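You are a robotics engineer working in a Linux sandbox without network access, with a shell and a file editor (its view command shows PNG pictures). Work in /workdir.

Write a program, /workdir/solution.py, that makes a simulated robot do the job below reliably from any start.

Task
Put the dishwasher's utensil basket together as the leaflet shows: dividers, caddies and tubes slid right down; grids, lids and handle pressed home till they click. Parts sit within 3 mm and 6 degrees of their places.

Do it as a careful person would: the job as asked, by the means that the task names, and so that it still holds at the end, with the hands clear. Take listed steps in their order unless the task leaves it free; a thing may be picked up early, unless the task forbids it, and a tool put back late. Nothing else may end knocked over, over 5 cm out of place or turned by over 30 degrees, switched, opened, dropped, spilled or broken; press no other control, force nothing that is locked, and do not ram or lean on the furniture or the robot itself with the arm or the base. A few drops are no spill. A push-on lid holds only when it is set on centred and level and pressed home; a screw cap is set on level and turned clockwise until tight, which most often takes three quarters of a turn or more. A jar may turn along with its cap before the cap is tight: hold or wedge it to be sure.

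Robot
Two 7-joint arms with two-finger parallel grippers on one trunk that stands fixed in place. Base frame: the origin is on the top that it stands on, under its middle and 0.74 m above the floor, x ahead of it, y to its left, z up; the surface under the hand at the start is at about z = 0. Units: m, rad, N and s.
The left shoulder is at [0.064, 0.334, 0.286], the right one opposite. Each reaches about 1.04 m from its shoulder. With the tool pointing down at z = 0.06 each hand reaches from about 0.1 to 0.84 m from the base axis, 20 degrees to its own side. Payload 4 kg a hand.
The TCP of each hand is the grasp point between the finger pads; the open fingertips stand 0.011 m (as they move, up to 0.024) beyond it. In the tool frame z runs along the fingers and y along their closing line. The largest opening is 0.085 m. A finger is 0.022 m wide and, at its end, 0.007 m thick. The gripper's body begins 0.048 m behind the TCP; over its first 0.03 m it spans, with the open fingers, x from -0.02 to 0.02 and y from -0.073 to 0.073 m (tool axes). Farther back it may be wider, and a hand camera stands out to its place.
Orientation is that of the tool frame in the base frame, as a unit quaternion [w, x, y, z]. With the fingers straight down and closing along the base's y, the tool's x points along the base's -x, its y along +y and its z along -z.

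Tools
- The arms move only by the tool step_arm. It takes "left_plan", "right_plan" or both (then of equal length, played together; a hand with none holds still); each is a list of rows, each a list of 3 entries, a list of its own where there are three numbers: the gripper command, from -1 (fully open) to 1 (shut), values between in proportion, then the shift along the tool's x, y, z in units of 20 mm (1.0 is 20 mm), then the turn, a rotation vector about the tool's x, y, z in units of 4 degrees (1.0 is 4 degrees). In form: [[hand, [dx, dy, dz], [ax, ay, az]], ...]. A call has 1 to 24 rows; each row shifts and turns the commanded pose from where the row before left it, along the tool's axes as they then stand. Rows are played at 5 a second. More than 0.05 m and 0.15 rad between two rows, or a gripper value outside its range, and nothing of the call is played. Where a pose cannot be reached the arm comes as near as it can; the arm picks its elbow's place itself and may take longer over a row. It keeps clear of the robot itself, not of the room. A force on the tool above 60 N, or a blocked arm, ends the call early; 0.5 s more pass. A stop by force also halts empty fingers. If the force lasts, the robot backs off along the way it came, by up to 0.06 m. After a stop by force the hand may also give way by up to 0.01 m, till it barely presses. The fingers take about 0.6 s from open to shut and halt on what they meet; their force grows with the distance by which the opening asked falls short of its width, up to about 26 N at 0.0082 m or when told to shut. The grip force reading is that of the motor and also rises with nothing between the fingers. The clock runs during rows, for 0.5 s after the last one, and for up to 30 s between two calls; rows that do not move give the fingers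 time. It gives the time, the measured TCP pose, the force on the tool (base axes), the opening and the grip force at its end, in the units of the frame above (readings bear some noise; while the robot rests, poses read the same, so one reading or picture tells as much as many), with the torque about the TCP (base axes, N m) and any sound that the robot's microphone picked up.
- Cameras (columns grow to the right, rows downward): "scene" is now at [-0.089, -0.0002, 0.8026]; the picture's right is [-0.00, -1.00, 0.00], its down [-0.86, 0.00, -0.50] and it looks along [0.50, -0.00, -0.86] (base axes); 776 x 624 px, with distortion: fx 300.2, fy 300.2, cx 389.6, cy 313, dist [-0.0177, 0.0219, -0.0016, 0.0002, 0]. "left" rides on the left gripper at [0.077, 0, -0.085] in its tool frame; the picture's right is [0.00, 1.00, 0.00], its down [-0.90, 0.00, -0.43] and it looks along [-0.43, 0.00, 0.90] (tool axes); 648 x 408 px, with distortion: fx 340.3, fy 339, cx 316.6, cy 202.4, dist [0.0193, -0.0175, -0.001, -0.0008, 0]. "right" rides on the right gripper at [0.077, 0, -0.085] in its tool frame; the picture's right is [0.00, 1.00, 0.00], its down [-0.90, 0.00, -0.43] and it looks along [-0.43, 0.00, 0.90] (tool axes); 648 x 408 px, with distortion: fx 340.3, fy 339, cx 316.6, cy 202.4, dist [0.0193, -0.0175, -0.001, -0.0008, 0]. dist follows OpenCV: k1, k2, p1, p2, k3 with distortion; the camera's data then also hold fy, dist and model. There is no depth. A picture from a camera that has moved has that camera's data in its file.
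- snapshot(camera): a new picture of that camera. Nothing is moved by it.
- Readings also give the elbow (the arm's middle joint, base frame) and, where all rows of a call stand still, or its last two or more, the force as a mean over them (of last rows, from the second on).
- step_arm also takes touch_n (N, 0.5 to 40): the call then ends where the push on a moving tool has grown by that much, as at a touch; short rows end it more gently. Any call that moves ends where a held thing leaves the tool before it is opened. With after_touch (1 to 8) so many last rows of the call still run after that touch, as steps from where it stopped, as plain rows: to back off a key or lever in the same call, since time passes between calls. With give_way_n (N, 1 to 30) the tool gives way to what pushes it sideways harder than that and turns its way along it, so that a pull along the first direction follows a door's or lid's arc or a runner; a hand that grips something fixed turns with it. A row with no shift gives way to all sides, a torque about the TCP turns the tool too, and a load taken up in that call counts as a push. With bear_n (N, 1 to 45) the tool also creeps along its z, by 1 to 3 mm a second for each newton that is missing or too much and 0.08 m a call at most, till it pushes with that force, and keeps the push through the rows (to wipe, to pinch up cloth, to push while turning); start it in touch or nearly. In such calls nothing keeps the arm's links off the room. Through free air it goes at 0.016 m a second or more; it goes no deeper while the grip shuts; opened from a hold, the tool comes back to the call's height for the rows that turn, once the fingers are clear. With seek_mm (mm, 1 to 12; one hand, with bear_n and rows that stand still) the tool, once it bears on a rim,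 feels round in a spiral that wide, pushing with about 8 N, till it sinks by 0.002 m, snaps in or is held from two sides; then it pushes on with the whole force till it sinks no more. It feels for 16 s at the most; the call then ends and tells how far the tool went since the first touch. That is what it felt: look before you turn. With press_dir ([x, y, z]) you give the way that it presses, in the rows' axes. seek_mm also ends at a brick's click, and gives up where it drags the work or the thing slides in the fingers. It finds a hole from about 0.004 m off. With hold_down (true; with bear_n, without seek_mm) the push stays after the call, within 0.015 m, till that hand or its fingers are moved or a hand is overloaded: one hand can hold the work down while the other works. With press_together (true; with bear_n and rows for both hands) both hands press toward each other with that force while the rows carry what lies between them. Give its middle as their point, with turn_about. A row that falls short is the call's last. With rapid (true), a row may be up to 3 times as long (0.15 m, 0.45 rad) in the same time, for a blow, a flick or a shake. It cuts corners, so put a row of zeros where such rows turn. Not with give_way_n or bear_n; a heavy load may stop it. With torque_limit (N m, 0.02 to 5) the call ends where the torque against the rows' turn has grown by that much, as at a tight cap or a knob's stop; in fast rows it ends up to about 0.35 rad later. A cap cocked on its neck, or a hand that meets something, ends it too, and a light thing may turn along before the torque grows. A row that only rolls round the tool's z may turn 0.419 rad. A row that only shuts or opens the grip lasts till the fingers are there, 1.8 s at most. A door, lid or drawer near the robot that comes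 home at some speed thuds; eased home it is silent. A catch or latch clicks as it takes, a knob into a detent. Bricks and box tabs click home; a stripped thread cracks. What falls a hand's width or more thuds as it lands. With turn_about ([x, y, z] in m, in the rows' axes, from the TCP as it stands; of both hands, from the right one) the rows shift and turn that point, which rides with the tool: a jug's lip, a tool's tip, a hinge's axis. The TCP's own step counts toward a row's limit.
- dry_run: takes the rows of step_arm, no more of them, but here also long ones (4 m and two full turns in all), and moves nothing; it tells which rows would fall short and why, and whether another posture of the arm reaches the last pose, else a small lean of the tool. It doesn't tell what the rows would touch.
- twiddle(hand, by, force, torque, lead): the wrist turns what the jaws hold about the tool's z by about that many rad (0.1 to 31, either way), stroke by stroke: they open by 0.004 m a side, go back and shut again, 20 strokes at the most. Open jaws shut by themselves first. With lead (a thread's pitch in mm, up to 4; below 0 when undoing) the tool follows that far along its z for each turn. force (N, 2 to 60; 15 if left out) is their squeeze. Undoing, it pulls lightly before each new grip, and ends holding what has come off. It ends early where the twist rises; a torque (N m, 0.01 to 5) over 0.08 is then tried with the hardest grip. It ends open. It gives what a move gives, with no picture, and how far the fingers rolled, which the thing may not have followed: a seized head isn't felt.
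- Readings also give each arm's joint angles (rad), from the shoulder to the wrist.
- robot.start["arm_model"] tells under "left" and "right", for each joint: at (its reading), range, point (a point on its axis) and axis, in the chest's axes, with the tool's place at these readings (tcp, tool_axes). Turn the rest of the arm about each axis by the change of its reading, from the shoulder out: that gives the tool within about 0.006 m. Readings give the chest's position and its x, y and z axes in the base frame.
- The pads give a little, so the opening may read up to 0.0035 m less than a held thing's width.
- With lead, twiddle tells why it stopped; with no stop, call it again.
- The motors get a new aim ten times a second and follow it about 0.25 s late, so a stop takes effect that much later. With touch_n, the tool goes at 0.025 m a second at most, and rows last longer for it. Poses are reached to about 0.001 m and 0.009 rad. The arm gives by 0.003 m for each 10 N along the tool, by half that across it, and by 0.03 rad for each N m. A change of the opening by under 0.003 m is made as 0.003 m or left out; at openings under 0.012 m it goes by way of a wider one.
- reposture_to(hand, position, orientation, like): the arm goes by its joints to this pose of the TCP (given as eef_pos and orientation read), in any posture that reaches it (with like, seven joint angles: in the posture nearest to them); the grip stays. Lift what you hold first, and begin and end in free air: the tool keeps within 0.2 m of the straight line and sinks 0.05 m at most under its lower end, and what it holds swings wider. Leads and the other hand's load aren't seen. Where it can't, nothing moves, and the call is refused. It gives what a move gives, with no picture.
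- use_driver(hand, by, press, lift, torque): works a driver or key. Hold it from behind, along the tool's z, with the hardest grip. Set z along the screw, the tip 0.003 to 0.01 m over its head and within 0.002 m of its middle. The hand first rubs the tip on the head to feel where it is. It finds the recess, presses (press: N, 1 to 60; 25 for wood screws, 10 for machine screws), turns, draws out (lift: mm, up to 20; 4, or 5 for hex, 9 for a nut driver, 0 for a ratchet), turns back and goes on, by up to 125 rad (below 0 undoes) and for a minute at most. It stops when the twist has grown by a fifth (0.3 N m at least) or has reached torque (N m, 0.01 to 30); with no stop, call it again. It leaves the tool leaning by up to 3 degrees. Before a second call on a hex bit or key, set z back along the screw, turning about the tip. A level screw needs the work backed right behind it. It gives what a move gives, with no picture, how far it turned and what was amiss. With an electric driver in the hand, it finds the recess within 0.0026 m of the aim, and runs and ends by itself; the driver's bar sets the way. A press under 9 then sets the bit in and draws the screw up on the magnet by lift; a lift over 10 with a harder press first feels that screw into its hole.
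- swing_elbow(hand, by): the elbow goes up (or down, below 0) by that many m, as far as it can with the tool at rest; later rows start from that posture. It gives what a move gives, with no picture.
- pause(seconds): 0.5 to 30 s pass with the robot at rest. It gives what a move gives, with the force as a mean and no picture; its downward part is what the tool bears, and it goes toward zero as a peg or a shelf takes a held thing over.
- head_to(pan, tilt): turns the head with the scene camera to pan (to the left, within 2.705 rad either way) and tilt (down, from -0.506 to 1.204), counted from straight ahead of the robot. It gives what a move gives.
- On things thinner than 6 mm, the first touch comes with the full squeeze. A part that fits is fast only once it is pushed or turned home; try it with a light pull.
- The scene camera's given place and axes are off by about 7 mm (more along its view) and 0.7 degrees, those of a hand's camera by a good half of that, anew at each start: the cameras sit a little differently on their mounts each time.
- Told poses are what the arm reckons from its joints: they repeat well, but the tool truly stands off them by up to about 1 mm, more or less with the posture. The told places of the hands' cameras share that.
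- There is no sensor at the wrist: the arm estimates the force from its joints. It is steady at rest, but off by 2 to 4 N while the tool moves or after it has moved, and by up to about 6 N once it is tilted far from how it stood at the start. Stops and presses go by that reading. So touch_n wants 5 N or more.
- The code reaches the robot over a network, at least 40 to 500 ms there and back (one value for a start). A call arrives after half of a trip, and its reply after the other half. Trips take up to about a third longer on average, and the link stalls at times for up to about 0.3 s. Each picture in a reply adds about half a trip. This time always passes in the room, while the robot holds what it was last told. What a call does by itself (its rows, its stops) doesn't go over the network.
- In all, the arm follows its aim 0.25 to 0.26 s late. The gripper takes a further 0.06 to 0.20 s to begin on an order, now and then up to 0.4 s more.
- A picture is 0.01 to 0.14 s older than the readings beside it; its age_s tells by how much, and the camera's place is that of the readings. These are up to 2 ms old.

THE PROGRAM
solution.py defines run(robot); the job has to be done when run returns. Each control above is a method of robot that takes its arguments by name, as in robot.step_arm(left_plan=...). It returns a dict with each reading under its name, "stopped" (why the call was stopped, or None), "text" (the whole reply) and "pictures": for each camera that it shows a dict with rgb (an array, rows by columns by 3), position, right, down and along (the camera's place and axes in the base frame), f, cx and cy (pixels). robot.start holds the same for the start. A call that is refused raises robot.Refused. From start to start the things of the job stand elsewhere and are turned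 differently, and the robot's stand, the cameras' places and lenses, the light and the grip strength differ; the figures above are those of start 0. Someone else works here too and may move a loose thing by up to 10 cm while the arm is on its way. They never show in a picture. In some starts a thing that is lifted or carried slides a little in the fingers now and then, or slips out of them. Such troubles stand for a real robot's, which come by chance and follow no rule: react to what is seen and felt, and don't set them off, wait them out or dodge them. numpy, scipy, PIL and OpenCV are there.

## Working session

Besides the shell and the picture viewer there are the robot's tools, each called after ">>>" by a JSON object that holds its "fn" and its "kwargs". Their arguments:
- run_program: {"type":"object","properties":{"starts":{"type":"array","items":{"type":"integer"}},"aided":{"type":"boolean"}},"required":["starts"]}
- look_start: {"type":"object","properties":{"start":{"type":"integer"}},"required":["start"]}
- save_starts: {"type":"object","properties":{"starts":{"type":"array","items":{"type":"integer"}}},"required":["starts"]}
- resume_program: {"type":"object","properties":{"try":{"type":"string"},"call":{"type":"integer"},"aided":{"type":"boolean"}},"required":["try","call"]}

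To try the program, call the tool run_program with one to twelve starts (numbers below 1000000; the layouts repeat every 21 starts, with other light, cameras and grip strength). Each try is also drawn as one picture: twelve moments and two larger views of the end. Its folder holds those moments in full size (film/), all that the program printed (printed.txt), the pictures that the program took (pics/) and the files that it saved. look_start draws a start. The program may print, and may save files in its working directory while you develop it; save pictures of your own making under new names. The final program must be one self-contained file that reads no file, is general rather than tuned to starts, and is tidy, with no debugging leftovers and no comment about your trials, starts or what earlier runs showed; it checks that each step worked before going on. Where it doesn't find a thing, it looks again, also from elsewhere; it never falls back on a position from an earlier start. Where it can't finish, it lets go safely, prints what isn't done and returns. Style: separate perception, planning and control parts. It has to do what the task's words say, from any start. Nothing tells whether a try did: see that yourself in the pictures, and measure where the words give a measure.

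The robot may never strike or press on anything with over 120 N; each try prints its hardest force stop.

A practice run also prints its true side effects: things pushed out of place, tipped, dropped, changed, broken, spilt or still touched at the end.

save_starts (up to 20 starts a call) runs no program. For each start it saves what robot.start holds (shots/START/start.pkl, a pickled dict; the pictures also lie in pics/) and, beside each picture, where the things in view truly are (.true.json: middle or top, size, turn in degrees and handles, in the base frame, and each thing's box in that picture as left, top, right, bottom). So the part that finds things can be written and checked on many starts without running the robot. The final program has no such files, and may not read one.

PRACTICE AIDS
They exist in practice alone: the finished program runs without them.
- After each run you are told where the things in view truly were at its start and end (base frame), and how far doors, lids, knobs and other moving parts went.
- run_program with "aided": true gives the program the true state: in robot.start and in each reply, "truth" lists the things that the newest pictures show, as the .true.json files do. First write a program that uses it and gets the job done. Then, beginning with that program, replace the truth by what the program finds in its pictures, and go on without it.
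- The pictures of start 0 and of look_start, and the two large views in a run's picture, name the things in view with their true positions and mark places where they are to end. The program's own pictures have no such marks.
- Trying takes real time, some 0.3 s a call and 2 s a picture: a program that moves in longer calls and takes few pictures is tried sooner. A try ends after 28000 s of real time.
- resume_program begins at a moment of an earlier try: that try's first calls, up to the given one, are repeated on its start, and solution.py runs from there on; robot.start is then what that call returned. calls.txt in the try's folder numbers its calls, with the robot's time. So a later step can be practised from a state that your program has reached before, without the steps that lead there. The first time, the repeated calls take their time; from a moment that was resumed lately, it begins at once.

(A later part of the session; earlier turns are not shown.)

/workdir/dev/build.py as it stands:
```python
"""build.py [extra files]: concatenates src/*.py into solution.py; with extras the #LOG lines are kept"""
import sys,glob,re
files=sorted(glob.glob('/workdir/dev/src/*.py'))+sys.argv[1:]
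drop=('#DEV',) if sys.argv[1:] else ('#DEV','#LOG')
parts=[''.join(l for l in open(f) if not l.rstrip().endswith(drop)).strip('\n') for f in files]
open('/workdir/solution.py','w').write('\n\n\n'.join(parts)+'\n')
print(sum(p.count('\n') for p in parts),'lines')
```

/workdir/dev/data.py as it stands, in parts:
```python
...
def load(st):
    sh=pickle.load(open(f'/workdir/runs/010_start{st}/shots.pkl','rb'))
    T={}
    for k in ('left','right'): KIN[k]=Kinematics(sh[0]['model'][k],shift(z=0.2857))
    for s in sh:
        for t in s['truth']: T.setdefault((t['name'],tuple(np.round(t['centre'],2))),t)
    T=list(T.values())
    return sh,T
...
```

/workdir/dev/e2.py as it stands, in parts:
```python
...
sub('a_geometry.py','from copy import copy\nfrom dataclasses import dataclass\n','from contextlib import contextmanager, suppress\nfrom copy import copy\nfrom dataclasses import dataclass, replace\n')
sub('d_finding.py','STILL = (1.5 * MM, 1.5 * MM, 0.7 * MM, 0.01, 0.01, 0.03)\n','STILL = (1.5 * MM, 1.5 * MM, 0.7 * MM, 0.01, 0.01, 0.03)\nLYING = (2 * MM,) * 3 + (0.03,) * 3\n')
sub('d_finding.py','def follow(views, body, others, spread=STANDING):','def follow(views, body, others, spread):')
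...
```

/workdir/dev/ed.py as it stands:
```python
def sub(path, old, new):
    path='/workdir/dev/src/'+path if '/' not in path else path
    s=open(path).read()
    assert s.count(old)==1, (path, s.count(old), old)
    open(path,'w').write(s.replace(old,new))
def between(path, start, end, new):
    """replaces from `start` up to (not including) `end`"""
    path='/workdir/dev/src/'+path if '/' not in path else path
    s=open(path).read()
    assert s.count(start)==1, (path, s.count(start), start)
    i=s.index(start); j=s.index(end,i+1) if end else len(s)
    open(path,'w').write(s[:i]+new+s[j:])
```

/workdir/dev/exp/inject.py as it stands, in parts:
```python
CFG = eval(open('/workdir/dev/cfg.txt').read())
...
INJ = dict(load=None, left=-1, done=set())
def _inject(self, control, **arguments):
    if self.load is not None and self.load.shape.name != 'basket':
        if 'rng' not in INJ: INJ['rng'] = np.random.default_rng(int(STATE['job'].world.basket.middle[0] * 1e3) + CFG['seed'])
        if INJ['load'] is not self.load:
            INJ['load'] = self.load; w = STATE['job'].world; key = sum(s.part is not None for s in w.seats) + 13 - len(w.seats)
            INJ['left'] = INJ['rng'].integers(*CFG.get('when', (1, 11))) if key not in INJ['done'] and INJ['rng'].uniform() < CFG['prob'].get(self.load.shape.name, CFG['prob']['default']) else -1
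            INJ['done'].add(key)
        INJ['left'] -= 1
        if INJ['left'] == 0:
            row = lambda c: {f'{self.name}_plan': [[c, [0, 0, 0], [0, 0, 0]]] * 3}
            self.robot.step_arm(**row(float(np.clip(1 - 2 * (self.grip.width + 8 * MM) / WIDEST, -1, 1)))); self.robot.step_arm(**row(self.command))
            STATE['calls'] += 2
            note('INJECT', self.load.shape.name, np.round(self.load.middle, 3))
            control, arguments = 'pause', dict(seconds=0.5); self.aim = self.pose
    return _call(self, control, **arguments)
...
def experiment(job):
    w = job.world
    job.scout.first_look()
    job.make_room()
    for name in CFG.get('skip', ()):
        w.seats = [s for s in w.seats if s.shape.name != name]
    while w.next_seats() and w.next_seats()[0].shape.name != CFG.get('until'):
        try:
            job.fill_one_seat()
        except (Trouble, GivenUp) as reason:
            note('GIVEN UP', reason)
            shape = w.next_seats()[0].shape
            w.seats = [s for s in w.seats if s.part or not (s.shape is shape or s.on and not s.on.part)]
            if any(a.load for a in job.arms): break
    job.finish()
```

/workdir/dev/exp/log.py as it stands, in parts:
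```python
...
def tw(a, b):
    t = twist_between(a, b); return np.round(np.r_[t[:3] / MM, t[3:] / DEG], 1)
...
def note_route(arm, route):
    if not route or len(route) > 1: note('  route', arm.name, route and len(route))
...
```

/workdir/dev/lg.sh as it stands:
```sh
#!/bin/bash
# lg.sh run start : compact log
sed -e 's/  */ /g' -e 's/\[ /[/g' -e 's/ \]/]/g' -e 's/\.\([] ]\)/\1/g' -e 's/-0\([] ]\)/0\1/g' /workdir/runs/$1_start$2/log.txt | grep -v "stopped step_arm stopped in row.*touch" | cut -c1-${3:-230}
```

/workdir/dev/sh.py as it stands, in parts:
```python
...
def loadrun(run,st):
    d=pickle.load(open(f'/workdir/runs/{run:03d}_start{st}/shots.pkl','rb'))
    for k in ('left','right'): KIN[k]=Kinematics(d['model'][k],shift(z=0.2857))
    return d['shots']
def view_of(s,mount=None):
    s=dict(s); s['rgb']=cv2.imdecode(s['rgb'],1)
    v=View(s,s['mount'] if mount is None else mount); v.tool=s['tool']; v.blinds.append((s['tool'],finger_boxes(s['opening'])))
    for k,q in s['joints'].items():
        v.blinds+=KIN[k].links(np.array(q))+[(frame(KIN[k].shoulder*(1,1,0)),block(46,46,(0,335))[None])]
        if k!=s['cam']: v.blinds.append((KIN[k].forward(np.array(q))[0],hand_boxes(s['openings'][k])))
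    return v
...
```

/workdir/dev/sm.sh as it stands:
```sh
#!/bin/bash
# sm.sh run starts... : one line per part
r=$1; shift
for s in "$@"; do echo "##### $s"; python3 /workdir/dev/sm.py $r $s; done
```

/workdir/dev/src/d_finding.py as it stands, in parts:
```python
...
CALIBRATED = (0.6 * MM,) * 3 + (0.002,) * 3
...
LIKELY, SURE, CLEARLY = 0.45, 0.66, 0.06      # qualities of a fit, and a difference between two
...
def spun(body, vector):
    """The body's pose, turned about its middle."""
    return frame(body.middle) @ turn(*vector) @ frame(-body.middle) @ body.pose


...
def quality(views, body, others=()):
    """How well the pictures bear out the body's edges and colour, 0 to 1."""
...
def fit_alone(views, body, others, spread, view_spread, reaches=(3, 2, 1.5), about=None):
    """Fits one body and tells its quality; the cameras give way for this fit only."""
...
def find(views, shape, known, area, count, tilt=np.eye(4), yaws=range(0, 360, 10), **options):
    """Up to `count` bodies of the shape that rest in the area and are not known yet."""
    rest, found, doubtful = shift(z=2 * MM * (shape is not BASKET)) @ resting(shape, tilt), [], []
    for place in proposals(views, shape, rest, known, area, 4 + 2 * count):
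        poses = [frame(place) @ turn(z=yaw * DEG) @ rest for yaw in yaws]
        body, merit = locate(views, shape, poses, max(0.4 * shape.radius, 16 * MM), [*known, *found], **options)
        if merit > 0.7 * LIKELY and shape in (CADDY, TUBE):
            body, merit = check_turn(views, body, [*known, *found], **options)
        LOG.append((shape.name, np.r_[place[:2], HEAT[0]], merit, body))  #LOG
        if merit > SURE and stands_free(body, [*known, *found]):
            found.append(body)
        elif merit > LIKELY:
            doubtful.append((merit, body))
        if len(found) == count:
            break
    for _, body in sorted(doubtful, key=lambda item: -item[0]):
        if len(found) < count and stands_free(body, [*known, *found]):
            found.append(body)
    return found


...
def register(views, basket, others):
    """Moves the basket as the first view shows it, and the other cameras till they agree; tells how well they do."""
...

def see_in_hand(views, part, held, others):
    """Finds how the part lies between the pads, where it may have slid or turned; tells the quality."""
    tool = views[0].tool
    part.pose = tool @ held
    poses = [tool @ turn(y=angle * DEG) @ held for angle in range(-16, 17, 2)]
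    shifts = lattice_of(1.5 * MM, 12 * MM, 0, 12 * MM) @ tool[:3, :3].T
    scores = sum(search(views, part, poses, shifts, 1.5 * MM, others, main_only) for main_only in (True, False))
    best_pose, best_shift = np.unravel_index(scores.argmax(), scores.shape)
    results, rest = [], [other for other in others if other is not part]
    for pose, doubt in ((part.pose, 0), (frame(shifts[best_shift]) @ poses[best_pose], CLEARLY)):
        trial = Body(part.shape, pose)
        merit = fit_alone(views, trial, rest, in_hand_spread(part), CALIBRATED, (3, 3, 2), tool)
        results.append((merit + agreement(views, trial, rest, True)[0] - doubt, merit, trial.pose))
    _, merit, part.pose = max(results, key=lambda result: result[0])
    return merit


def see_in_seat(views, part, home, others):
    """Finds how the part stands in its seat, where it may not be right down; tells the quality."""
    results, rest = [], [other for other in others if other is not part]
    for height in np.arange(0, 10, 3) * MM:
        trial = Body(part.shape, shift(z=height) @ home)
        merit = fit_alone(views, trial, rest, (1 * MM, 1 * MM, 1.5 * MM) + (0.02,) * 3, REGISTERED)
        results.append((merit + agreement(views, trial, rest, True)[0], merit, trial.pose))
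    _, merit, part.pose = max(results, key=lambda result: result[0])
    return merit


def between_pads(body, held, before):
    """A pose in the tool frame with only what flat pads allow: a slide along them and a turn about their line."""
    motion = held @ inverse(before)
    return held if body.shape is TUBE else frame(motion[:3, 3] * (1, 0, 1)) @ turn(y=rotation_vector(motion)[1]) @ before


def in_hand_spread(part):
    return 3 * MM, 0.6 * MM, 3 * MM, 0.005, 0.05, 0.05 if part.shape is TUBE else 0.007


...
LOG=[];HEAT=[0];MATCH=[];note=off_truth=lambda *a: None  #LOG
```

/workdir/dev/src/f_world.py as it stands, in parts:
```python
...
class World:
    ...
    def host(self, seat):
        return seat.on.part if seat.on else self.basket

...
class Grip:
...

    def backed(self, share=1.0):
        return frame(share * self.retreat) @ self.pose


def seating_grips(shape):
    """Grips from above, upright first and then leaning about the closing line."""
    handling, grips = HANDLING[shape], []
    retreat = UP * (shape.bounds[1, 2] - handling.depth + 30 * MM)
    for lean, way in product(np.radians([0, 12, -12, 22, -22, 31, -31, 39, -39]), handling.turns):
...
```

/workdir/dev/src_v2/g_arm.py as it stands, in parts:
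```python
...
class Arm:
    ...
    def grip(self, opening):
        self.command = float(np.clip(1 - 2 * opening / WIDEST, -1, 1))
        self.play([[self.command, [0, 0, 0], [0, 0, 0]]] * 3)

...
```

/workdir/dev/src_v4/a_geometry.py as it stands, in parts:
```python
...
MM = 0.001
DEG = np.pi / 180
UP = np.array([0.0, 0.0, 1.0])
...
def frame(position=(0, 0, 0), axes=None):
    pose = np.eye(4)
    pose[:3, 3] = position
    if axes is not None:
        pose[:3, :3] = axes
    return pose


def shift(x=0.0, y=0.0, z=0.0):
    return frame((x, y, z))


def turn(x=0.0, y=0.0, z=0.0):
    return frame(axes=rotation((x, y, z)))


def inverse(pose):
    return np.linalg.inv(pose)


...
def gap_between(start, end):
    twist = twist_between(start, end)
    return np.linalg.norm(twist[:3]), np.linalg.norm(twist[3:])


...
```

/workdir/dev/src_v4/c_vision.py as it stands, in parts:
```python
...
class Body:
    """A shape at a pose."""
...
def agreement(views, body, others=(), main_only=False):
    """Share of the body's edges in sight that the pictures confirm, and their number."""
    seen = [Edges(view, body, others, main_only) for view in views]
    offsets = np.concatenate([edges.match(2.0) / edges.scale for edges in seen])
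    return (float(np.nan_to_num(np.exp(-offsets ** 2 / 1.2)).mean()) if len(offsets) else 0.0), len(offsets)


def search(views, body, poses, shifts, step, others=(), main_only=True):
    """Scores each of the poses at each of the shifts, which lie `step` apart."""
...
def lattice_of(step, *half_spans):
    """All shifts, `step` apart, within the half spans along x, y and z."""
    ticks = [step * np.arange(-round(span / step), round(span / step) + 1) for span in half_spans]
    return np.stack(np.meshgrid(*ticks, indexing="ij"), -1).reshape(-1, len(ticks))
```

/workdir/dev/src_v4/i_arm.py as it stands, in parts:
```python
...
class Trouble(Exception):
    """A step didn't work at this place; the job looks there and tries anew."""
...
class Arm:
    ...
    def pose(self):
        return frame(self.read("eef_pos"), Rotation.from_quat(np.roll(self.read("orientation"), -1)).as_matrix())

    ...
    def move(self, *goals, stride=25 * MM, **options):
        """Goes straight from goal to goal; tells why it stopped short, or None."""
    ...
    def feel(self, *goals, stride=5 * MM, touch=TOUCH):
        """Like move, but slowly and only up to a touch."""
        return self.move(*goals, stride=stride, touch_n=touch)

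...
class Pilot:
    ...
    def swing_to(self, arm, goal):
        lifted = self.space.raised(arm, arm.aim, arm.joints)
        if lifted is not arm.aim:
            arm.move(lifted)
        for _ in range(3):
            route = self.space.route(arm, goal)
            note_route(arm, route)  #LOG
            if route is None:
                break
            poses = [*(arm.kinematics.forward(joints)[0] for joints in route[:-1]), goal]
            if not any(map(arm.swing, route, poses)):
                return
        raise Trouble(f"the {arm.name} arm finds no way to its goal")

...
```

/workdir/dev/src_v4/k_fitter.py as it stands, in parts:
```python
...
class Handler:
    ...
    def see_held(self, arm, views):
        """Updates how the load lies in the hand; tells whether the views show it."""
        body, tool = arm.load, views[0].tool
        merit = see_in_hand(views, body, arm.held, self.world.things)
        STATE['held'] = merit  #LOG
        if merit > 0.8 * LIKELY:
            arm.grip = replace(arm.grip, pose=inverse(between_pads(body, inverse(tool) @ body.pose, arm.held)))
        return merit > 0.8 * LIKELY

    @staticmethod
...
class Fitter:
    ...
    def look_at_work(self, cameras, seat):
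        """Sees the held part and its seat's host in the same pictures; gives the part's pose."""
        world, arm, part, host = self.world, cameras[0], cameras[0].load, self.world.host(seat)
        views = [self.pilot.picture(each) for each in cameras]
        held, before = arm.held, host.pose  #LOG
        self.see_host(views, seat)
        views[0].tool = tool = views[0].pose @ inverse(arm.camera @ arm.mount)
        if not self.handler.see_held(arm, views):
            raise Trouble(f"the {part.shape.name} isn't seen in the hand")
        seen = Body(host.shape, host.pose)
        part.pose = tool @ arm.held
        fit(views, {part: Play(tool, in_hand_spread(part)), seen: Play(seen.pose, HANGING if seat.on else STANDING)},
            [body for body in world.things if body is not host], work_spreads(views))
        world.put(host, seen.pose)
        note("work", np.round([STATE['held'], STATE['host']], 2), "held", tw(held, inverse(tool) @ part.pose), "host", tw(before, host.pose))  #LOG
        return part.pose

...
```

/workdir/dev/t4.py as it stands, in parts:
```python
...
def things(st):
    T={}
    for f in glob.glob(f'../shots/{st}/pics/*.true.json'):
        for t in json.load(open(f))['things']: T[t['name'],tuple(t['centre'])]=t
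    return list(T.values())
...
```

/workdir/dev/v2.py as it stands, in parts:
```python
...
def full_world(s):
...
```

View /tmp/o.png

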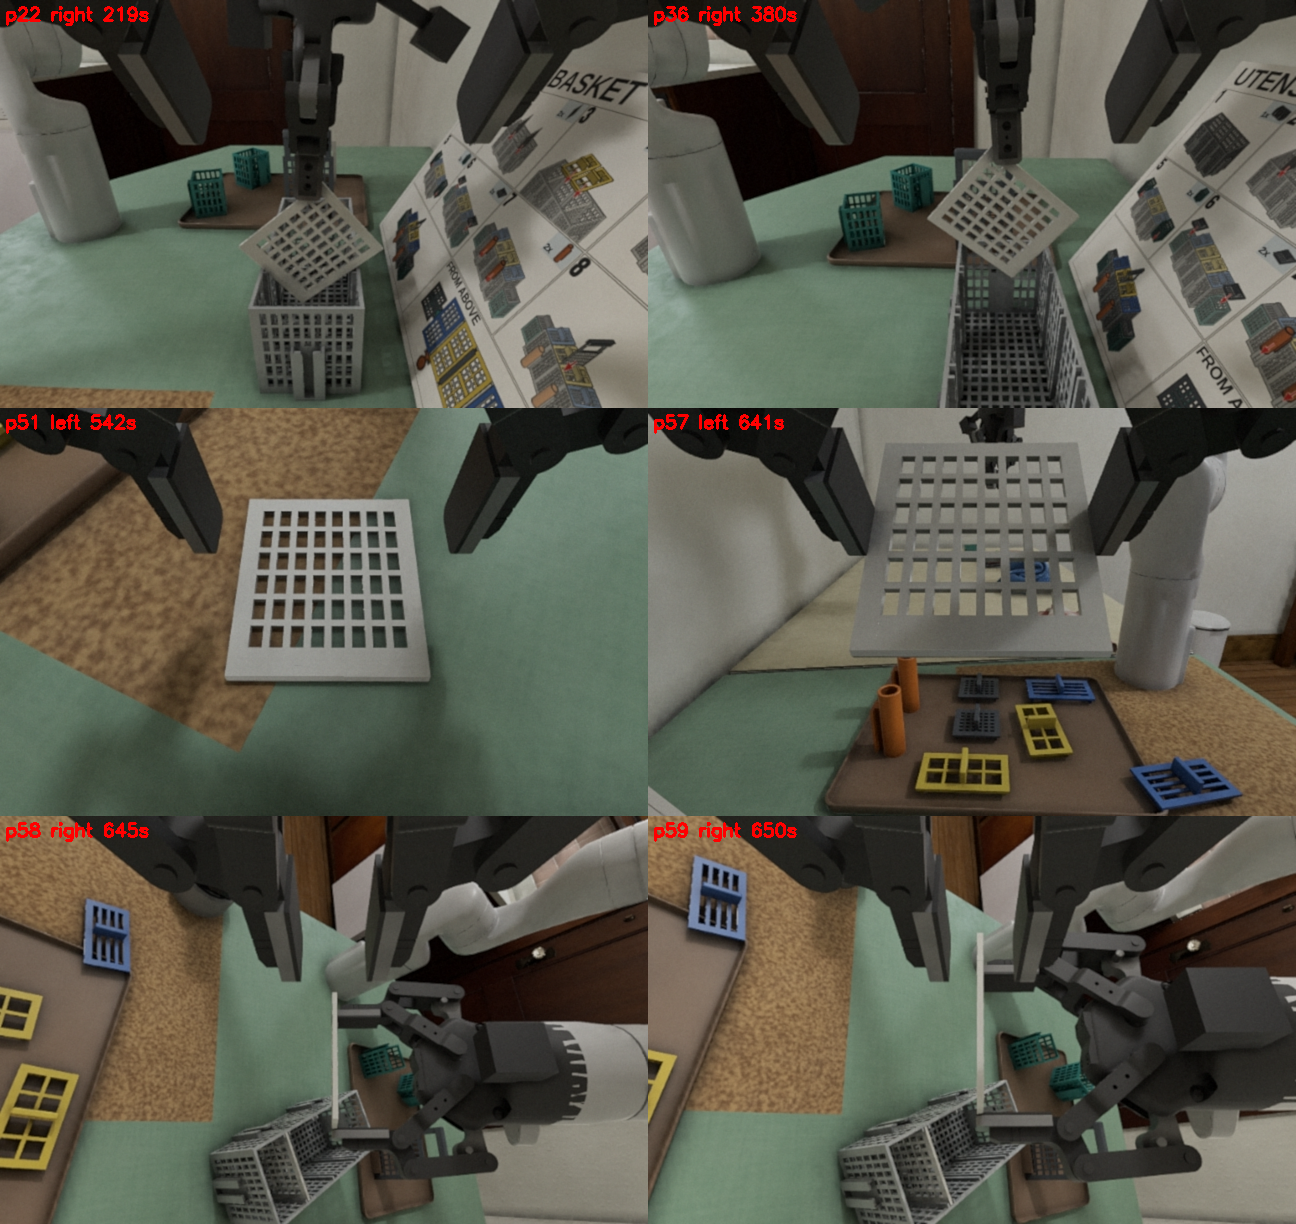

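```bash
cd /workdir/dev; cat ../runs/01[578]_*/log.txt | grep " work " | sed 's/.*work \[\([0-9.]*\) *\([0-9.]*\) *\].*/\1/' | sort -n | awk '{a[NR]=$1} END{print NR,a[1],a[2],a[3],a[5],a[10],a[20],a[int(NR/2)]}'; ./lg.sh 020 15 190 | sed -n '82,200p' | grep -v "world\|recheck" | head -30
```

```text
503 0.61 0.62 0.62 0.63 0.64 0.65 0.77
 594.6 c227 p55 tumbled divider 1.41 0.93 [0.281 0.051 0.003] 90 truth[-1.1, 0.8, 0.8, -64.5] tilt 90
 594.6 c227 p55 == divider left from [0.281 0.051 0.003] PINCH83 lean 0 cost 3.0
 594.6 c227 p55 route right 2
 619.6 c234 p56 see divider 0.73 [-0.6 -0.3 0.2 0.2 -0.6 0] truth[-1.7, 0.5, 0.5, 7.2] tilt 90
 630.6 c239 p56 gripped 0.0829 [-0.8 3.3 -0.8 -0.1 0 0.1]
 631.7 c240 p56 -> HANDOVER [0.363 0.034 0.236] -96 -1.4
 650.1 c251 p59 see divider 0.7 [0.9 -0.3 0.2 0 0.2 0.1] truth[-1.1, 0.0, 1.2, 0.2] tilt 45
 655.7 c254 p59 gripped 0.0028 [0.3 0.1 -0.2 -0.3 0.3 0.2]
 658.6 c256 p59 -> seat [-0.052 0 0.004] 180 0.2
 663.1 c257 p59 refused it found no way there; nothing moved
 663.1 c257 p59 refused it found no way there; nothing moved
 663.1 c257 p59 refused it found no way there; nothing moved
 663.1 c257 p59 TROUBLE the right arm finds no way to its goal
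 663.1 c257 p59 -> seat [-0.052 0 0.004] 0 0.2
 671.6 c259 p59 watcher [0.35 0.34 0.27]
 673.8 c263 p61 work [0.75 0.71] held [1.9 0.8 -0.3 0 0.5 -0.2] host [0.1 0.4 0 0 0 -0.1]
 679.2 c268 p63 work [0.73 0.71] held [0.1 0.9 0.5 -0.1 -0.1 -0.1] host [0.1 0.1 0 0 0 -0.1]
 679.2 c268 p63 miss [-2.1 -1.2 -0.1 -0.1 0.3 0.2]
 683.3 c273 p65 work [0.75 0.71] held [0 0.8 0.2 0 0.3 -0.2] host [-0.3 -0.4 0 0 0 0]
 683.3 c273 p65 miss [-0.8 -0.1 0.1 0.1 0.4 0.3]
 691.5 c275 p65 entry None [1.5 2.4 86.6 0.5 -0.2 0.1]
 700.0 c277 p65 down -0.0 [-1.1 1.6 1.8]
 705.3 c283 p67 seat 0.74 [0.2 0 0.2 0.3 -0.4 0.2] truth[-0.6, 0.3, 0.1, 0.4] tilt 0
 709.3 c284 p67 route right 2
 715.8 c286 p67 cpu 108
```

```bash
cd /workdir/dev; python3 - <<'E'
from ed import *
between('d_finding.py','def see_in_hand(','def see_in_seat','''def see_in_hand(views, part, held, others):
    """Finds how the part lies between the pads, where it may have slid or turned; tells the quality."""
    tool, rest = views[0].tool, [other for other in others if other is not part]

    def fitted(pose, doubt=CLEARLY):
        trial = Body(part.shape, pose)
        merit = fit_alone(views, trial, rest, in_hand_spread(part), CALIBRATED, (3, 3, 2), tool)
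        return merit + agreement(views, trial, rest, True)[0] - doubt, merit, trial.pose

    def searched(pose, angles, step, span):
        trial = Body(part.shape, pose)
        poses = [spun(trial, tool[:3, 1] * angle * DEG) for angle in angles]
        shifts = lattice_of(step, span, 0, span) @ tool[:3, :3].T
        scores = sum(search(views, trial, poses, shifts, step, rest, main_only) for main_only in (True, False))
        best_pose, best_shift = np.unravel_index(scores.argmax(), scores.shape)
        return frame(shifts[best_shift]) @ poses[best_pose]

    def fitted_near(pose):
        return fitted(searched(pose, range(-16, 17, 2), 1.5 * MM, 13.5 * MM))

    results = [fitted(tool @ held, doubt=0), fitted_near(tool @ held)]
    if max(merit for _, merit, _ in results) < LIKELY + 0.1:
        results += [fitted_near(searched(tool @ held, range(first, first + 45, 5), 4 * MM, 48 * MM))
                    for first in range(-90, 90, 45)]
    _, merit, part.pose = max(results, key=lambda result: result[0])
    return merit


''')
sub('f_world.py','''    def backed(self, share=1.0):
        return frame(share * self.retreat) @ self.pose
''','''    def backed(self, share=1.0):
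        return frame(share * self.retreat) @ self.pose

    def slid_to(self, pose):
        """The grip after the thing has moved in the fingers."""
        distance, angle = gap_between(self.pose, pose)
        return replace(self, pose=pose, seating=self.seating and distance < 20 * MM and angle < 25 * DEG)
''')
sub('k_fitter.py','''        if merit > 0.8 * LIKELY:
            arm.grip = replace(arm.grip, pose=inverse(between_pads(body, inverse(tool) @ body.pose, arm.held)))
        return merit > 0.8 * LIKELY
''','''        if merit > LIKELY:
            arm.grip = arm.grip.slid_to(inverse(between_pads(body, inverse(tool) @ body.pose, arm.held)))
        body.pose = tool @ arm.held
        return merit > LIKELY
''')
sub('k_fitter.py','''        if not self.handler.see_held(arm, views):
            raise Trouble(f"the {part.shape.name} isn't seen in the hand")
        seen = Body(host.shape, host.pose)
        part.pose = tool @ arm.held
''','''        if not (self.handler.see_held(arm, views) and arm.grip.seating):
            arm.grip = replace(arm.grip, seating=False)
            arm.feel(shift(z=60 * MM) @ arm.aim, touch=15.0)
            raise Trouble(f"the {part.shape.name} isn't held as it was")
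        seen = Body(host.shape, host.pose)
''')
sub('i_arm.py','''        for _ in range(3):
            route = self.space.route(arm, goal)
            note_route(arm, route)  #LOG
            if route is None:
                break
''','''        for pieces in (1, 2, 5):
            route = self.space.route(arm, goal)
            note_route(arm, route)  #LOG
            if route is None:
                break
            route = [joints for ends in zip([arm.joints, *route], route) for joints in np.linspace(*ends, pieces + 1)[1:]]
''')
E
cat > x8.py <<'E'
from v2 import *
for run,st,k in [(20,13,23),(20,15,21),(20,15,35),(18,7,70),(18,7,115),(18,9,114),(18,9,127),(18,9,145)]:
    sh=loadrun(run,st); w=full_world(sh[k]); views=[view_of(sh[k]),view_of(sh[k+1])]
    register(views,w.basket,w.things[1:])
    part=min([b for b in w.things if b.shape.name==sh[k]['load']],key=lambda b:np.linalg.norm(b.middle-sh[k]['tool'][:3,3]))
    t0=time.time(); m=see_in_hand(views,part,sh[k]['held'],w.things)
    tr=min(sh[k+1]['truth'],key=lambda t:np.linalg.norm(t['centre']-part.middle))
    print(run,st,k,part.shape.name,round(m,2),tw(sh[k]['held'],inverse(views[0].tool)@part.pose),(part.middle-tr['centre'])/MM,tr['tilt'],round(np.degrees(np.arccos(part.pose[2,2]))),round(time.time()-t0,1))
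E
python3 x8.py
```

```text
20 13 23 divider 0.74 [-36.3   0.4  17.1  -0.1 -49.1  -0.1] [0.9 0.2 0.4] 53 53 3.9
20 15 21 divider 0.76 [-30.6   1.1  17.3  -0.2 -46.1   0.1] [-1.2  0.5  0.8] 50 50 3.5
20 15 35 divider 0.79 [-30.   -0.1  15.9  -0.1 -46.2  -0.2] [-2.4 -0.3  1.5] 50 50 3.7
18 7 70 fork grid 0.76 [-1.3 -0.6  7.3  0.3 -1.5 -0.2] [ 1.3 -0.2  0.5] 1 1 0.8
18 7 115 tube 0.71 [-9.  -0.1 -0.8  0.1 -7.1 -0.6] [ 0.4 -0.6  0. ] 8 7 0.5
18 9 114 caddy lid 0.79 [ 3.1  0.8  6.2 -0.4  6.4  0.1] [ 1.7  1.  -0.1] 6 7 0.7
18 9 127 tube 0.8 [-5.4  0.  -2.9  0.1 -3.1 -0.1] [ 1.1 -0.2 -1.1] 3 3 0.5
18 9 145 handle 0.87 [ 1.3 -0.1  5.5  0.1  0.2  0. ] [-0.7  2.3 -1.2] 4 4 0.7
```

```bash
cd /workdir/dev; python3 - <<'E'
from ed import *
sub('/workdir/dev/exp/inject.py','''            self.robot.step_arm(**row(float(''','''            if self.load.shape.name in CFG.get('aim', ()):
                b, r = STATE['job'].world.basket, INJ['rng']; off = b.middle - self.load.middle
                if np.hypot(*off[:2]) < 0.2:
                    to = frame(self.load.middle + off * (1, 1, 0) * r.uniform(0.4, 1) + UP * 0.025) @ turn(z=r.uniform(-0.7, 0.7)) @ frame(-self.load.middle) @ self.aim
                    self.move(shift(z=0.025) @ self.aim, to)
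            self.robot.step_arm(**row(float(''')
E
echo "dict(seed=2, prob=dict(default=1.0), until='spoon grid', when=(7,10), aim=('divider',))" > cfg.txt; sed -i 's/^    job.make_room()$/    with suppress(Trouble): job.make_room()/' exp/inject.py; python3 build.py exp/log.py exp/inject.py
```

```text
2775 lines
```

>>> {"fn": "run_program", "kwargs": {"starts": [16,17,18,19], "aided": true}}

```text
start 16: the program ran to its end; ended at 895 s after 331 calls; force stops 0; side effects: ub base is still touched; picture: runs/021_start16/film.png
truly, at the start (base frame, m): utensil basket middle [0.427, 0.082, 0.05], turned -96.0 degrees; basket divider middle [0.416, 0.5, 0.052], turned -87.0 degrees; side caddy middle [0.277, 0.627, 0.035], turned 11.0 degrees; chopstick tube middle [0.456, -0.14, 0.044], turned -180.0 degrees; basket divider middle [0.42, 0.425, 0.052], turned -87.0 degrees; side caddy middle [0.315, 0.355, 0.039], turned -46.0 degrees; chopstick tube middle [0.456, -0.22, 0.044], turned -180.0 degrees; caddy lid middle [0.36, -0.18, 0.017], turned -90.0 degrees; fork grid middle [0.245, -0.102, 0.017], turned -90.0 degrees; spoon grid middle [0.172, -0.178, 0.016], turned -74.0 degrees; caddy lid middle [0.36, -0.258, 0.017], turned -90.0 degrees; fork grid middle [0.245, -0.258, 0.017], turned -90.0 degrees; spoon grid middle [0.37, -0.102, 0.017], turned -90.0 degrees; basket handle middle [0.424, 0.349, 0.082], turned -87.0 degrees; grid tray middle [0.34, -0.18, 0.006], turned -90.0 degrees; utensil basket leaflet middle [0.635, 0.057, 0.133], turned -91.0 degrees
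truly, at the end (base frame, m): utensil basket middle [0.34, 0.127, 0.184], turned -104.0 degrees; basket divider middle [0.332, 0.076, 0.186], turned -104.0 degrees; side caddy middle [0.277, 0.627, 0.035], turned 11.0 degrees; chopstick tube middle [0.456, -0.14, 0.044], turned -180.0 degrees; basket divider middle [0.339, 0.109, 0.186], turned 82.0 degrees; side caddy middle [0.315, 0.355, 0.039], turned -46.0 degrees; chopstick tube middle [0.456, -0.22, 0.044], turned -180.0 degrees; caddy lid middle [0.36, -0.18, 0.017], turned -90.0 degrees; fork grid middle [0.245, -0.102, 0.017], turned -90.0 degrees; spoon grid middle [0.172, -0.178, 0.016], turned -74.0 degrees; caddy lid middle [0.36, -0.258, 0.017], turned -90.0 degrees; fork grid middle [0.245, -0.258, 0.017], turned -90.0 degrees; spoon grid middle [0.37, -0.102, 0.017], turned -90.0 degrees; basket handle middle [0.424, 0.349, 0.082], turned -87.0 degrees; checked napkin middle [0.13, -0.519, 0.017], its own corners [[0.077, -0.516, 0.025], [0.139, -0.607, 0.003], [0.106, -0.561, 0.032], [0.07, -0.408, 0.003]], 19% lying open; divider tray middle [0.36, 0.422, 0.012], turned -87.0 degrees
ution.py", line 2649, in pass_on
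    self.lay_down(arm)
    ~~~~~~~~~~~~~^^^^^
  File "solution.py", line 2659, in lay_down
    placing = self.planner.laying(arm, arm.load, arm.grip)
  File "solution.py", line 1818, in laying
    roll = 50 * DEG * (HANDLING[part.shape].plate and grip.width < 20 * MM)
                       ~~~~~~~~^^^^^^^^^^^^
KeyError: <<run_path>.Shape object at 0x7f1a3f35ba70>

start 17: the program ran to its end; ended at 1566 s after 939 calls; force stops 0; side effects: none; picture: runs/021_start17/film.png
truly, at the start (base frame, m): utensil basket middle [0.433, 0.177, 0.05], turned -75.0 degrees; basket divider middle [0.404, 0.518, 0.052], turned -91.0 degrees; side caddy middle [0.29, 0.512, 0.039], turned 118.0 degrees; chopstick tube middle [0.457, -0.158, 0.044], turned 179.0 degrees; basket divider middle [0.404, 0.443, 0.052], turned -91.0 degrees; side caddy middle [0.222, 0.371, 0.039], turned 83.0 degrees; chopstick tube middle [0.456, -0.238, 0.044], turned 179.0 degrees; caddy lid middle [0.361, -0.197, 0.017], turned -91.0 degrees; fork grid middle [0.247, -0.117, 0.017], turned -91.0 degrees; spoon grid middle [0.246, -0.194, 0.017], turned -91.0 degrees; caddy lid middle [0.36, -0.275, 0.017], turned -91.0 degrees; fork grid middle [0.245, -0.272, 0.017], turned -91.0 degrees; spoon grid middle [0.372, -0.119, 0.017], turned -91.0 degrees; basket handle middle [0.403, 0.367, 0.082], turned -91.0 degrees; utensil basket leaflet middle [0.631, 0.136, 0.133], turned -89.0 degrees; grid tray middle [0.341, -0.196, 0.006], turned -91.0 degrees
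truly, at the end (base frame, m): utensil basket middle [0.352, 0.125, 0.05], turned -67.0 degrees; basket divider middle [0.134, 0.405, 0.008], turned -1.0 degrees; side caddy middle [0.29, 0.511, 0.039], turned 118.0 degrees; chopstick tube middle [0.457, -0.158, 0.044], turned 179.0 degrees; basket divider middle [0.369, 0.099, 0.048], turned -140.0 degrees; side caddy middle [0.221, 0.371, 0.039], turned 83.0 degrees; chopstick tube middle [0.456, -0.238, 0.044], turned 179.0 degrees; caddy lid middle [0.361, -0.197, 0.017], turned -91.0 degrees; fork grid middle [0.247, -0.117, 0.017], turned -91.0 degrees; spoon grid middle [0.246, -0.194, 0.017], turned -91.0 degrees; caddy lid middle [0.36, -0.275, 0.017], turned -91.0 degrees; fork grid middle [0.245, -0.272, 0.017], turned -91.0 degrees; spoon grid middle [0.372, -0.119, 0.017], turned -91.0 degrees; basket handle middle [0.403, 0.366, 0.082], turned -91.0 degrees; checked napkin middle [0.13, -0.519, 0.017], its own corners [[0.077, -0.516, 0.025], [0.139, -0.607, 0.003], [0.106, -0.561, 0.032], [0.07, -0.408, 0.003]], 19% lying open; divider tray middle [0.344, 0.443, 0.012], turned -91.0 degrees
Not done: spoon grid, spoon grid, fork grid, fork grid, caddy, caddy, tube, tube, handle

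start 18: the program ran to its end; ended at 755 s after 363 calls; force stops 0; side effects: none; picture: runs/021_start18/film.png
truly, at the start (base frame, m): utensil basket middle [0.452, 0.128, 0.05], turned -94.0 degrees; basket divider middle [0.404, 0.521, 0.052], turned -95.0 degrees; side caddy middle [0.254, 0.514, 0.039], turned -5.0 degrees; chopstick tube middle [0.456, -0.14, 0.044], turned -180.0 degrees; basket divider middle [0.398, 0.447, 0.052], turned -95.0 degrees; side caddy middle [0.269, 0.416, 0.039], turned 139.0 degrees; chopstick tube middle [0.456, -0.22, 0.044], turned -180.0 degrees; caddy lid middle [0.36, -0.18, 0.017], turned -90.0 degrees; fork grid middle [0.245, -0.102, 0.017], turned -90.0 degrees; spoon grid middle [0.245, -0.18, 0.017], turned -90.0 degrees; caddy lid middle [0.36, -0.258, 0.017], turned -90.0 degrees; fork grid middle [0.245, -0.258, 0.017], turned -90.0 degrees; spoon grid middle [0.37, -0.102, 0.017], turned -90.0 degrees; basket handle middle [0.392, 0.371, 0.082], turned -95.0 degrees; utensil basket leaflet middle [0.623, 0.118, 0.133], turned -90.0 degrees; grid tray middle [0.34, -0.18, 0.006], turned -90.0 degrees
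truly, at the end (base frame, m): utensil basket middle [0.274, 0.158, 0.05], turned -102.0 degrees; basket divider middle [0.289, 0.209, 0.052], turned 78.0 degrees; side caddy middle [0.254, 0.513, 0.039], turned -5.0 degrees; chopstick tube middle [0.456, -0.14, 0.044], turned -180.0 degrees; basket divider middle [0.27, 0.121, 0.035], turned 168.0 degrees; side caddy middle [0.269, 0.415, 0.039], turned 139.0 degrees; chopstick tube middle [0.456, -0.22, 0.044], turned -180.0 degrees; caddy lid middle [0.36, -0.18, 0.017], turned -90.0 degrees; fork grid middle [0.245, -0.102, 0.017], turned -90.0 degrees; spoon grid middle [0.245, -0.18, 0.017], turned -90.0 degrees; caddy lid middle [0.36, -0.258, 0.017], turned -90.0 degrees; fork grid middle [0.245, -0.258, 0.017], turned -90.0 degrees; spoon grid middle [0.37, -0.102, 0.017], turned -90.0 degrees; basket handle middle [0.391, 0.37, 0.082], turned -95.0 degrees; checked napkin middle [0.13, -0.519, 0.017], its own corners [[0.077, -0.516, 0.025], [0.139, -0.607, 0.003], [0.106, -0.561, 0.032], [0.07, -0.408, 0.003]], 19% lying open; divider tray middle [0.338, 0.451, 0.012], turned -95.0 degrees
Not done: spoon grid, spoon grid, fork grid, fork grid, caddy, caddy, tube, tube, handle

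start 19: the program ran to its end; ended at 807 s after 449 calls; force stops 0; side effects: ub base is still touched; picture: runs/021_start19/film.png
truly, at the start (base frame, m): utensil basket middle [0.429, 0.133, 0.05], turned -84.0 degrees; basket divider middle [0.398, 0.521, 0.052], turned -87.0 degrees; side caddy middle [0.294, 0.5, 0.039], turned -118.0 degrees; chopstick tube middle [0.456, -0.14, 0.044], turned -180.0 degrees; basket divider middle [0.402, 0.446, 0.052], turned -87.0 degrees; side caddy middle [0.222, 0.354, 0.039], turned 88.0 degrees; chopstick tube middle [0.456, -0.22, 0.044], turned -180.0 degrees; caddy lid middle [0.36, -0.18, 0.017], turned -90.0 degrees; fork grid middle [0.245, -0.102, 0.017], turned -90.0 degrees; spoon grid middle [0.245, -0.18, 0.017], turned -90.0 degrees; caddy lid middle [0.36, -0.258, 0.017], turned -90.0 degrees; fork grid middle [0.245, -0.258, 0.017], turned -90.0 degrees; spoon grid middle [0.37, -0.102, 0.017], turned -90.0 degrees; basket handle middle [0.405, 0.37, 0.082], turned -87.0 degrees; grid tray middle [0.34, -0.18, 0.006], turned -90.0 degrees; utensil basket leaflet middle [0.628, 0.164, 0.133], turned -88.0 degrees
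truly, at the end (base frame, m): utensil basket middle [0.39, 0.137, 0.185], turned -98.0 degrees; basket divider middle [0.402, 0.187, 0.187], turned 82.0 degrees; side caddy middle [0.294, 0.499, 0.039], turned -118.0 degrees; chopstick tube middle [0.456, -0.14, 0.044], turned -180.0 degrees; basket divider middle [0.393, 0.134, 0.17], turned -6.0 degrees; side caddy middle [0.221, 0.354, 0.039], turned 88.0 degrees; chopstick tube middle [0.456, -0.22, 0.044], turned -180.0 degrees; caddy lid middle [0.36, -0.18, 0.017], turned -90.0 degrees; fork grid middle [0.245, -0.102, 0.017], turned -90.0 degrees; spoon grid middle [0.245, -0.18, 0.017], turned -90.0 degrees; caddy lid middle [0.36, -0.258, 0.017], turned -90.0 degrees; fork grid middle [0.245, -0.258, 0.017], turned -90.0 degrees; spoon grid middle [0.37, -0.102, 0.017], turned -90.0 degrees; basket handle middle [0.405, 0.369, 0.082], turned -87.0 degrees; utensil basket leaflet middle [0.628, 0.164, 0.133], turned -88.0 degrees; checked napkin middle [0.13, -0.519, 0.017], its own corners [[0.077, -0.516, 0.025], [0.139, -0.607, 0.003], [0.106, -0.561, 0.032], [0.07, -0.408, 0.003]], 19% lying open
ution.py", line 2649, in pass_on
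    self.lay_down(arm)
    ~~~~~~~~~~~~~^^^^^
  File "solution.py", line 2659, in lay_down
    placing = self.planner.laying(arm, arm.load, arm.grip)
  File "solution.py", line 1818, in laying
    roll = 50 * DEG * (HANDLING[part.shape].plate and grip.width < 20 * MM)
                       ~~~~~~~~^^^^^^^^^^^^
KeyError: <<run_path>.Shape object at 0x7f74a8997110>
```

```bash
cd /workdir/dev; ./sm.sh 21 16 17 18 19 | cut -c1-1500
```

```text
##### 16
 <slide basket left [ 0. 10. 0. 0. 0. 0.]@p17> <slid 0.81 [ 1.2 -0.7 0.1 0. 0. -0.3]@p19>
c69 p19 divider l:.. <INJECT divider [0.428 0.078 0.167]@p24> <TROUBLE divider slipped out of fingers@p24> <tumbled divider 0.43 0.28 0.39 [0.444 0.063 0.101] 84 T[14.6, -17.0, 49.1, -7.9] tilt 0@p28> <tumbled divider 0.15 0.6 0.55 [0.429 0.071 0.053] 166 T[0.2, -9.2, 1.3, 0.1] tilt 0@p36> <slide basket left [-90. 35. 0. -0. 0. -8.]@p36> <slid 0.69 [ 0.7 -0.5 0.2 -0. -0. 0. ]@p38>
c151 p38 divider l: HELD@p41[-3,0,0,0,0,0].. ok
c190 p47 divider r PINCH3 L14: see0.02[-2,1,0,0,-1,0,89,-39,1,7] see0.0[0,-1,-1,1,0,0,91,-39,0,8] <TROUBLE divider isn't where it was@p49> <recheck divider 0.02 [ 0.6 -1.2 -0.8 2. 2.7 0.4]> <tumbled divider 0.57 0.33 0.29 [0.34 0.132 0.014] 81 T[1.2, 22.4, -38.3, -38.5] tilt 6@p53> <tumbled divider 0.34 0.11 0.27 [0.328 0.05 0.042] 89 T[-2.0, -26.0, -9.7, 4.1] tilt 0@p53> <tumbled divider 0.14 0.51 0.74 [0.324 0.028 0.047] 179 T[-6.0, -47.7, -5.4, 0.1] tilt 0@p61> <tip out ('left', array([0.15, 0.12, 0. ]))@p61> <missed 0.027 [ -6.5 -26.2 24.9 0.1 -0.2 -0.1]@p62> <TROUBLE fingers didn't close on basket@p62> <tip out ('left', array([0.15, 0.12, 0. ]))@p66> <missed 0.027 [ -6.8 -26.4 24.9 -0. -0. -0. ]@p67> <TROUBLE fingers didn't close on basket@p67> <tip out ('left', array([0.15, 0.12, 0. ]))@p71> <missed 0.027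 [ -4.8 -19.3 18.2 0. 0.1 0.1]@p72> <TROUBLE fingers didn't close on basket@p72> <tip out ('left', array([0.15, 0.12, 0. ]))@p76> <missed 0.027 [ -4.8 -19.2 18. -0.1 0.1 -0.1]@p77> <TROUBLE fingers didn't close on basket@p77> <tip out ('left', array([0.15, 0.18, 0. ]))@p81> <route left None@p82> <TROUBLE left arm finds no way to its goal@p82> <-> LAY False False False@p82> <Traceback (most recent call last):@p82>
  File "solution.py", line 2768, in run
  STATE['job'] = Job(robot); experiment(STATE['job'])
  ~~~~~~~~~~^^^^^^^^^^^^^^
  File "solution.py", line 2809, in experiment
  job.fill_one_seat()
  ~~~~~~~~~~~~~~~~~^^
  File "solution.py", line 2593, in fill_one_seat
  self.advance(self.world.next_seats())
  ~~~~~~~~~~~~^^^^^^^^^^^^^^^^^^^^^^^^^
  File "solution.py", line 2610, in advance
  return self.pass_on(holder, seats)
  ~~~~~~~~~~~~^^^^^^^^^^^^^^^
  File "solution.py", line 2649, in pass_on
  self.lay_down(arm)
  ~~~~~~~~~~~~~^^^^^
  File "solution.py", line 2659, in lay_down
  placing = self.planner.laying(arm, arm.load, arm.grip)
  File "solution.py", line 1818, in laying
  roll = 50 * DEG * (HANDLING[part.shape].plate and grip.width < 20 * MM)
  ~~~~~~~~^^^^^^^^^^^^
  KeyError: <<run_path>.Shape object at 0x7f1a3f35ba70>
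   <cpu 158@p82>
##### 17
 <slide basket left [ 0. -30. 0. 0. 0. 0.]@p17> <slid 0.78 [-0.6 -0.4 0.1 0. -0. -0.2]@p19>
c69 p19 divider l L1: HELD@p22[2,-1,6,0,0,0] <INJECT divider [0.439 0.12 0.181]@p22> <TROUBLE divider slipped out of fingers@p22> <tumbled divider 0.39 0.56 0.73 [0.443 0.116 0.05 ] 22 T[-2.2, -1.0, 0.8, 0.4] tilt 22@p26> <slide basket left [-90. -35. 0. 0. 0. 0.]@p26> <slid 0.67 [-1.1 0.1 0.2 -0. -0. -0.1]@p28>
c120 p28 divider l:... down87.0... down85.8... down85.3.... down85.1 HELD@p57[0,0,3,0,0,0]... down80.7 down70.3 down69.9... down70.9 down70.3 down70.1...... down70.5 down70.0 down69.8... down70.7 down70.2 down69.7 <TROUBLE divider doesn't go in@p87> <recheck divider 0.0 [ 0.2 -0. 1. 0. 0.2 0.5]> <tumbled divider 0.79 0.32 0.4 [0.353 0.072 0.082] 87 T[-5.8, -15.0, 34.0, -8.8] tilt 53@p91> HELD@p93[0,-1,9,0,0,0].. down70.9 down70.2 down69.6... down70.2 down69.8 down68.9.... down70.4 down69.8 down69.8 HOST@p113[-4,1,0,0,0,0].. down70.1 down69.6 down69.5... down70.9 down70.3 down69.4 HOST@p125[-3,0,0,0,0,0].. down70.3 down69.6 down69.3... STUCK@p135.. down69.6 down69.4 down69.0 <TROUBLE divider doesn't go in@p139> <tumbled divider 0.81 0.36 0.39 [0.337 0.08 0.07 ] 98 T[-8.8, -6.7, 21.5, 56.2] tilt 53@p143> <tumbled divider 0.11 0.03 0.35 [0.369 0.05 0.066] 70 T[23.2, -37.2, 18.5, -56.3] tilt 53@p143> HELD@p145[-1,0,3,0,0,0].. down70.2 down69.4 down68.9.... down69.8 down69.3 down69.0.... down70.8 down70.3 down70.1... down70.0 down69.6 down68.9 HELD@p173[1,-1,3,0,0,0].. down69.9 down69.1 down68.7..... down70.7 down70.2 down70.0..... down71.5 down71.2 down70.5... down70.4 down69.5 down69.1 <TROUBLE divider doesn't go in@p203> <tumbled divider 0.87 0.44 0.41 [0.346 0.09 0.065] 69 T[-10.9, -2.8, 17.1, -52.0] tilt 53@p207>... down70.0 down69.6 down69.4... down70.4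 down69.8 down69.4.... down69.9 down69.3 down69.0... down69.9 down69.6 down69.1... down70.0 down69.8 down68.9... down70.2 do
##### 18

c56 p17 divider l L1:.. <INJECT divider [0.451 0.11 0.181]@p22> <TROUBLE divider slipped out of fingers@p22> <tumbled divider 0.52 0.54 0.62 [0.429 0.094 0.063] 19 T[-5.3, -1.4, 12.6, 0.3] tilt 19@p26> <slide basket left [-90. 5. 0. -0. -0. -8.]@p26> <slid 0.76 [-0.7 0.7 0.1 0. -0. 0.2]@p28>
c110 p28 divider l:... down61.6 down61.5 down61.2... down62.4 down62.3 down62.1... down62.1 down61.7 down61.9... down62.6 down62.6 down62.3... down62.0 down61.9 down61.7... down62.4 down62.3 down62.2... down62.7 down62.1 down61.9.. down62.5 down62.5 down62.2 <TROUBLE divider doesn't go in@p75> <recheck divider 0.29 [-17.3 7.1 -1.3 1.2 0.9 -7.5]> <tumbled divider 1.08 0.86 0.75 [0.355 0.096 0.04 ] 129 T[-5.4, -0.5, 4.6, -0.3] tilt 51@p79>... ok <slide basket left [-90. 25. 0. 0. 0. 0.]@p87> <slid 0.68 [ 0.2 0.4 0. -0. -0. 0.1]@p89>
c336 p89 divider r PINCH83: see0.0[-2,-1,-2,-1,-2,0,84,-26,4,0] see0.0[-1,-2,-2,0,-2,0,85,-27,4,0] <TROUBLE divider isn't where it was@p91> <recheck divider 0.03 [-0.3 -0.7 -0.3 1.2 0.2 -0.3]> <tumbled divider 1.27 0.92 0.78 [0.269 0.12 0.036] 51 T[-0.8, -1.0, 0.8, -0.2] tilt 51@p95> <tip out ('left', array([0.39, 0.03, 0. ]))@p95> <route left None@p95> <TROUBLE left arm finds no way to its goal (repeated)@p95> <tip out None@p95> <GIVEN UP basket can't be tipped out@p95> <cpu 131@p95>
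##### 19

c56 p17 divider l: HELD@p20[0,-2,3,2,0,0]. <INJECT divider [0.43 0.12 0.181]@p22> <TROUBLE divider slipped out of fingers@p22> <tumbled divider 1.7 0.69 0.74 [0.443 0.091 0.102] 90 T[1.3, -0.4, 0.4, -57.2] tilt 90@p26> <slide basket right [-85. 15. 0. -0. 0. -16.]@p26> <slid 0.67 [ 0.1 -0.7 0. -0. -0. 0.2]@p28>
c113 p28 divider l:... STUCK@p35.... STUCK@p43...... STUCK@p55 HELD@p57[-1,-3,1,2,0,1].. STUCK@p61...... STUCK@p73... STUCK@p79.... STUCK@p87... STUCK@p93 <TROUBLE divider doesn't go in@p93> <recheck divider 0.06 [ 0.4 0.7 -0.4 -0.2 0.7 -0.2]> <tumbled divider 2.09 0.89 0.76 [0.338 0.111 0.102] 90 T[1.0, -1.2, 1.1, 68.6] tilt 90@p97> HELD@p99[0,-3,11,2,-1,0] HELD@p101[0,-3,1,2,0,0]. ok
c342 p105 divider l PINCH83: <missed 0.0713 [-2.3 1.8 -4.6 -0.1 -0.1 -0.1]@p106> <TROUBLE fingers didn't close on divider@p106> <recheck divider 0.32 [-0.3 0.4 0.2 -0.5 0.1 0.5]> <tumbled divider 0.8 0.74 0.9 [0.264 0.178 0.003] 90 T[0.9, -0.7, 0.7, 0.5] tilt 90@p110> <slide basket left [ 30. -10. 0. 0. 0. 0.]@p110> <slid 0.77 [ 0.2 -0.1 0.1 -0. -0. -0.1]@p112>
c379 p112 divider l PINCH83: <-> HANDOVER [0.363 0.034 0.236] -96 -1.4@p113> see0.72[0,-3,2,0,1,1,3,-4,2,0] see0.82[-1,-1,1,0,0,0,3,-4,3,0] HELD@p119[-2,0,4,0,3,0] <basket? 0.53 [-0.5 0.6 0.1 -0. -0. -0. ]@p121> HOST@p121[8,-1,0,0,0,0] <short right step_arm [-8. -1. -0.9 -0.2 -0. 0.1] [ 0.89 0.72 0.03 1.08 -0.13 1.4 -1.12]@p121> <INJECT divider [0.388 0.132 0.18 ]@p121> <TROUBLE divider slipped out of fingers@p121> <tumbled divider 0.64 0.63 0.78 [0.393 0.133 0.036] 50 T[0.9, -0.1, 1.3, 0.1] tilt 51@p125> <tip out ('left', array([0.21, 0.12, 0. ]))@p125> <route left None@p126> <TROUBLE left arm finds no way to its goal@p126> <-> LAY False False False@p126> <Traceback (most recent call last):@p126>
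  File "solution.py", line 2768, in run
  STATE['job'] = Job(robot); experiment(STATE['job'])
  ~~~~~~~~~~^^^^^^^^^^^^^^
  File "solution.py", line 2809, in experiment
  job.fill_one_seat()
  ~~~~~~~~~~~~~~~~~^^
  File "solution.py", line 2593, in fill_one_seat
  self.advance(self.world.next_seats())
  ~~~~~~~~~~~~^^^^^^^^^^^^^^^^^^^^^^^^^
  File "solution.py", line 2610, in advance
  return self.pass_on(holder, seats)
  ~~~~~~~~~~~~^^^^^^^^^^^^^^^
  File "solution.py", line 2649, in pass_on
  self.lay_down(arm)
  ~~~~~~~~~~~~~^^^^^
  File "solution.py", line 2659, in lay_down
  placing = self.planner.laying(arm, arm.load, arm.grip)
  File "solution.py", line 1818, in laying
  roll = 50 * DEG * (HANDLING[part.shape].plate and grip.width < 20 * MM)
  ~~~~~~~~^^^^^^^^^^^^
  KeyError: <<run_path>.Shape object at 0x7f74a8997110>
   <cpu 137@p126>
```

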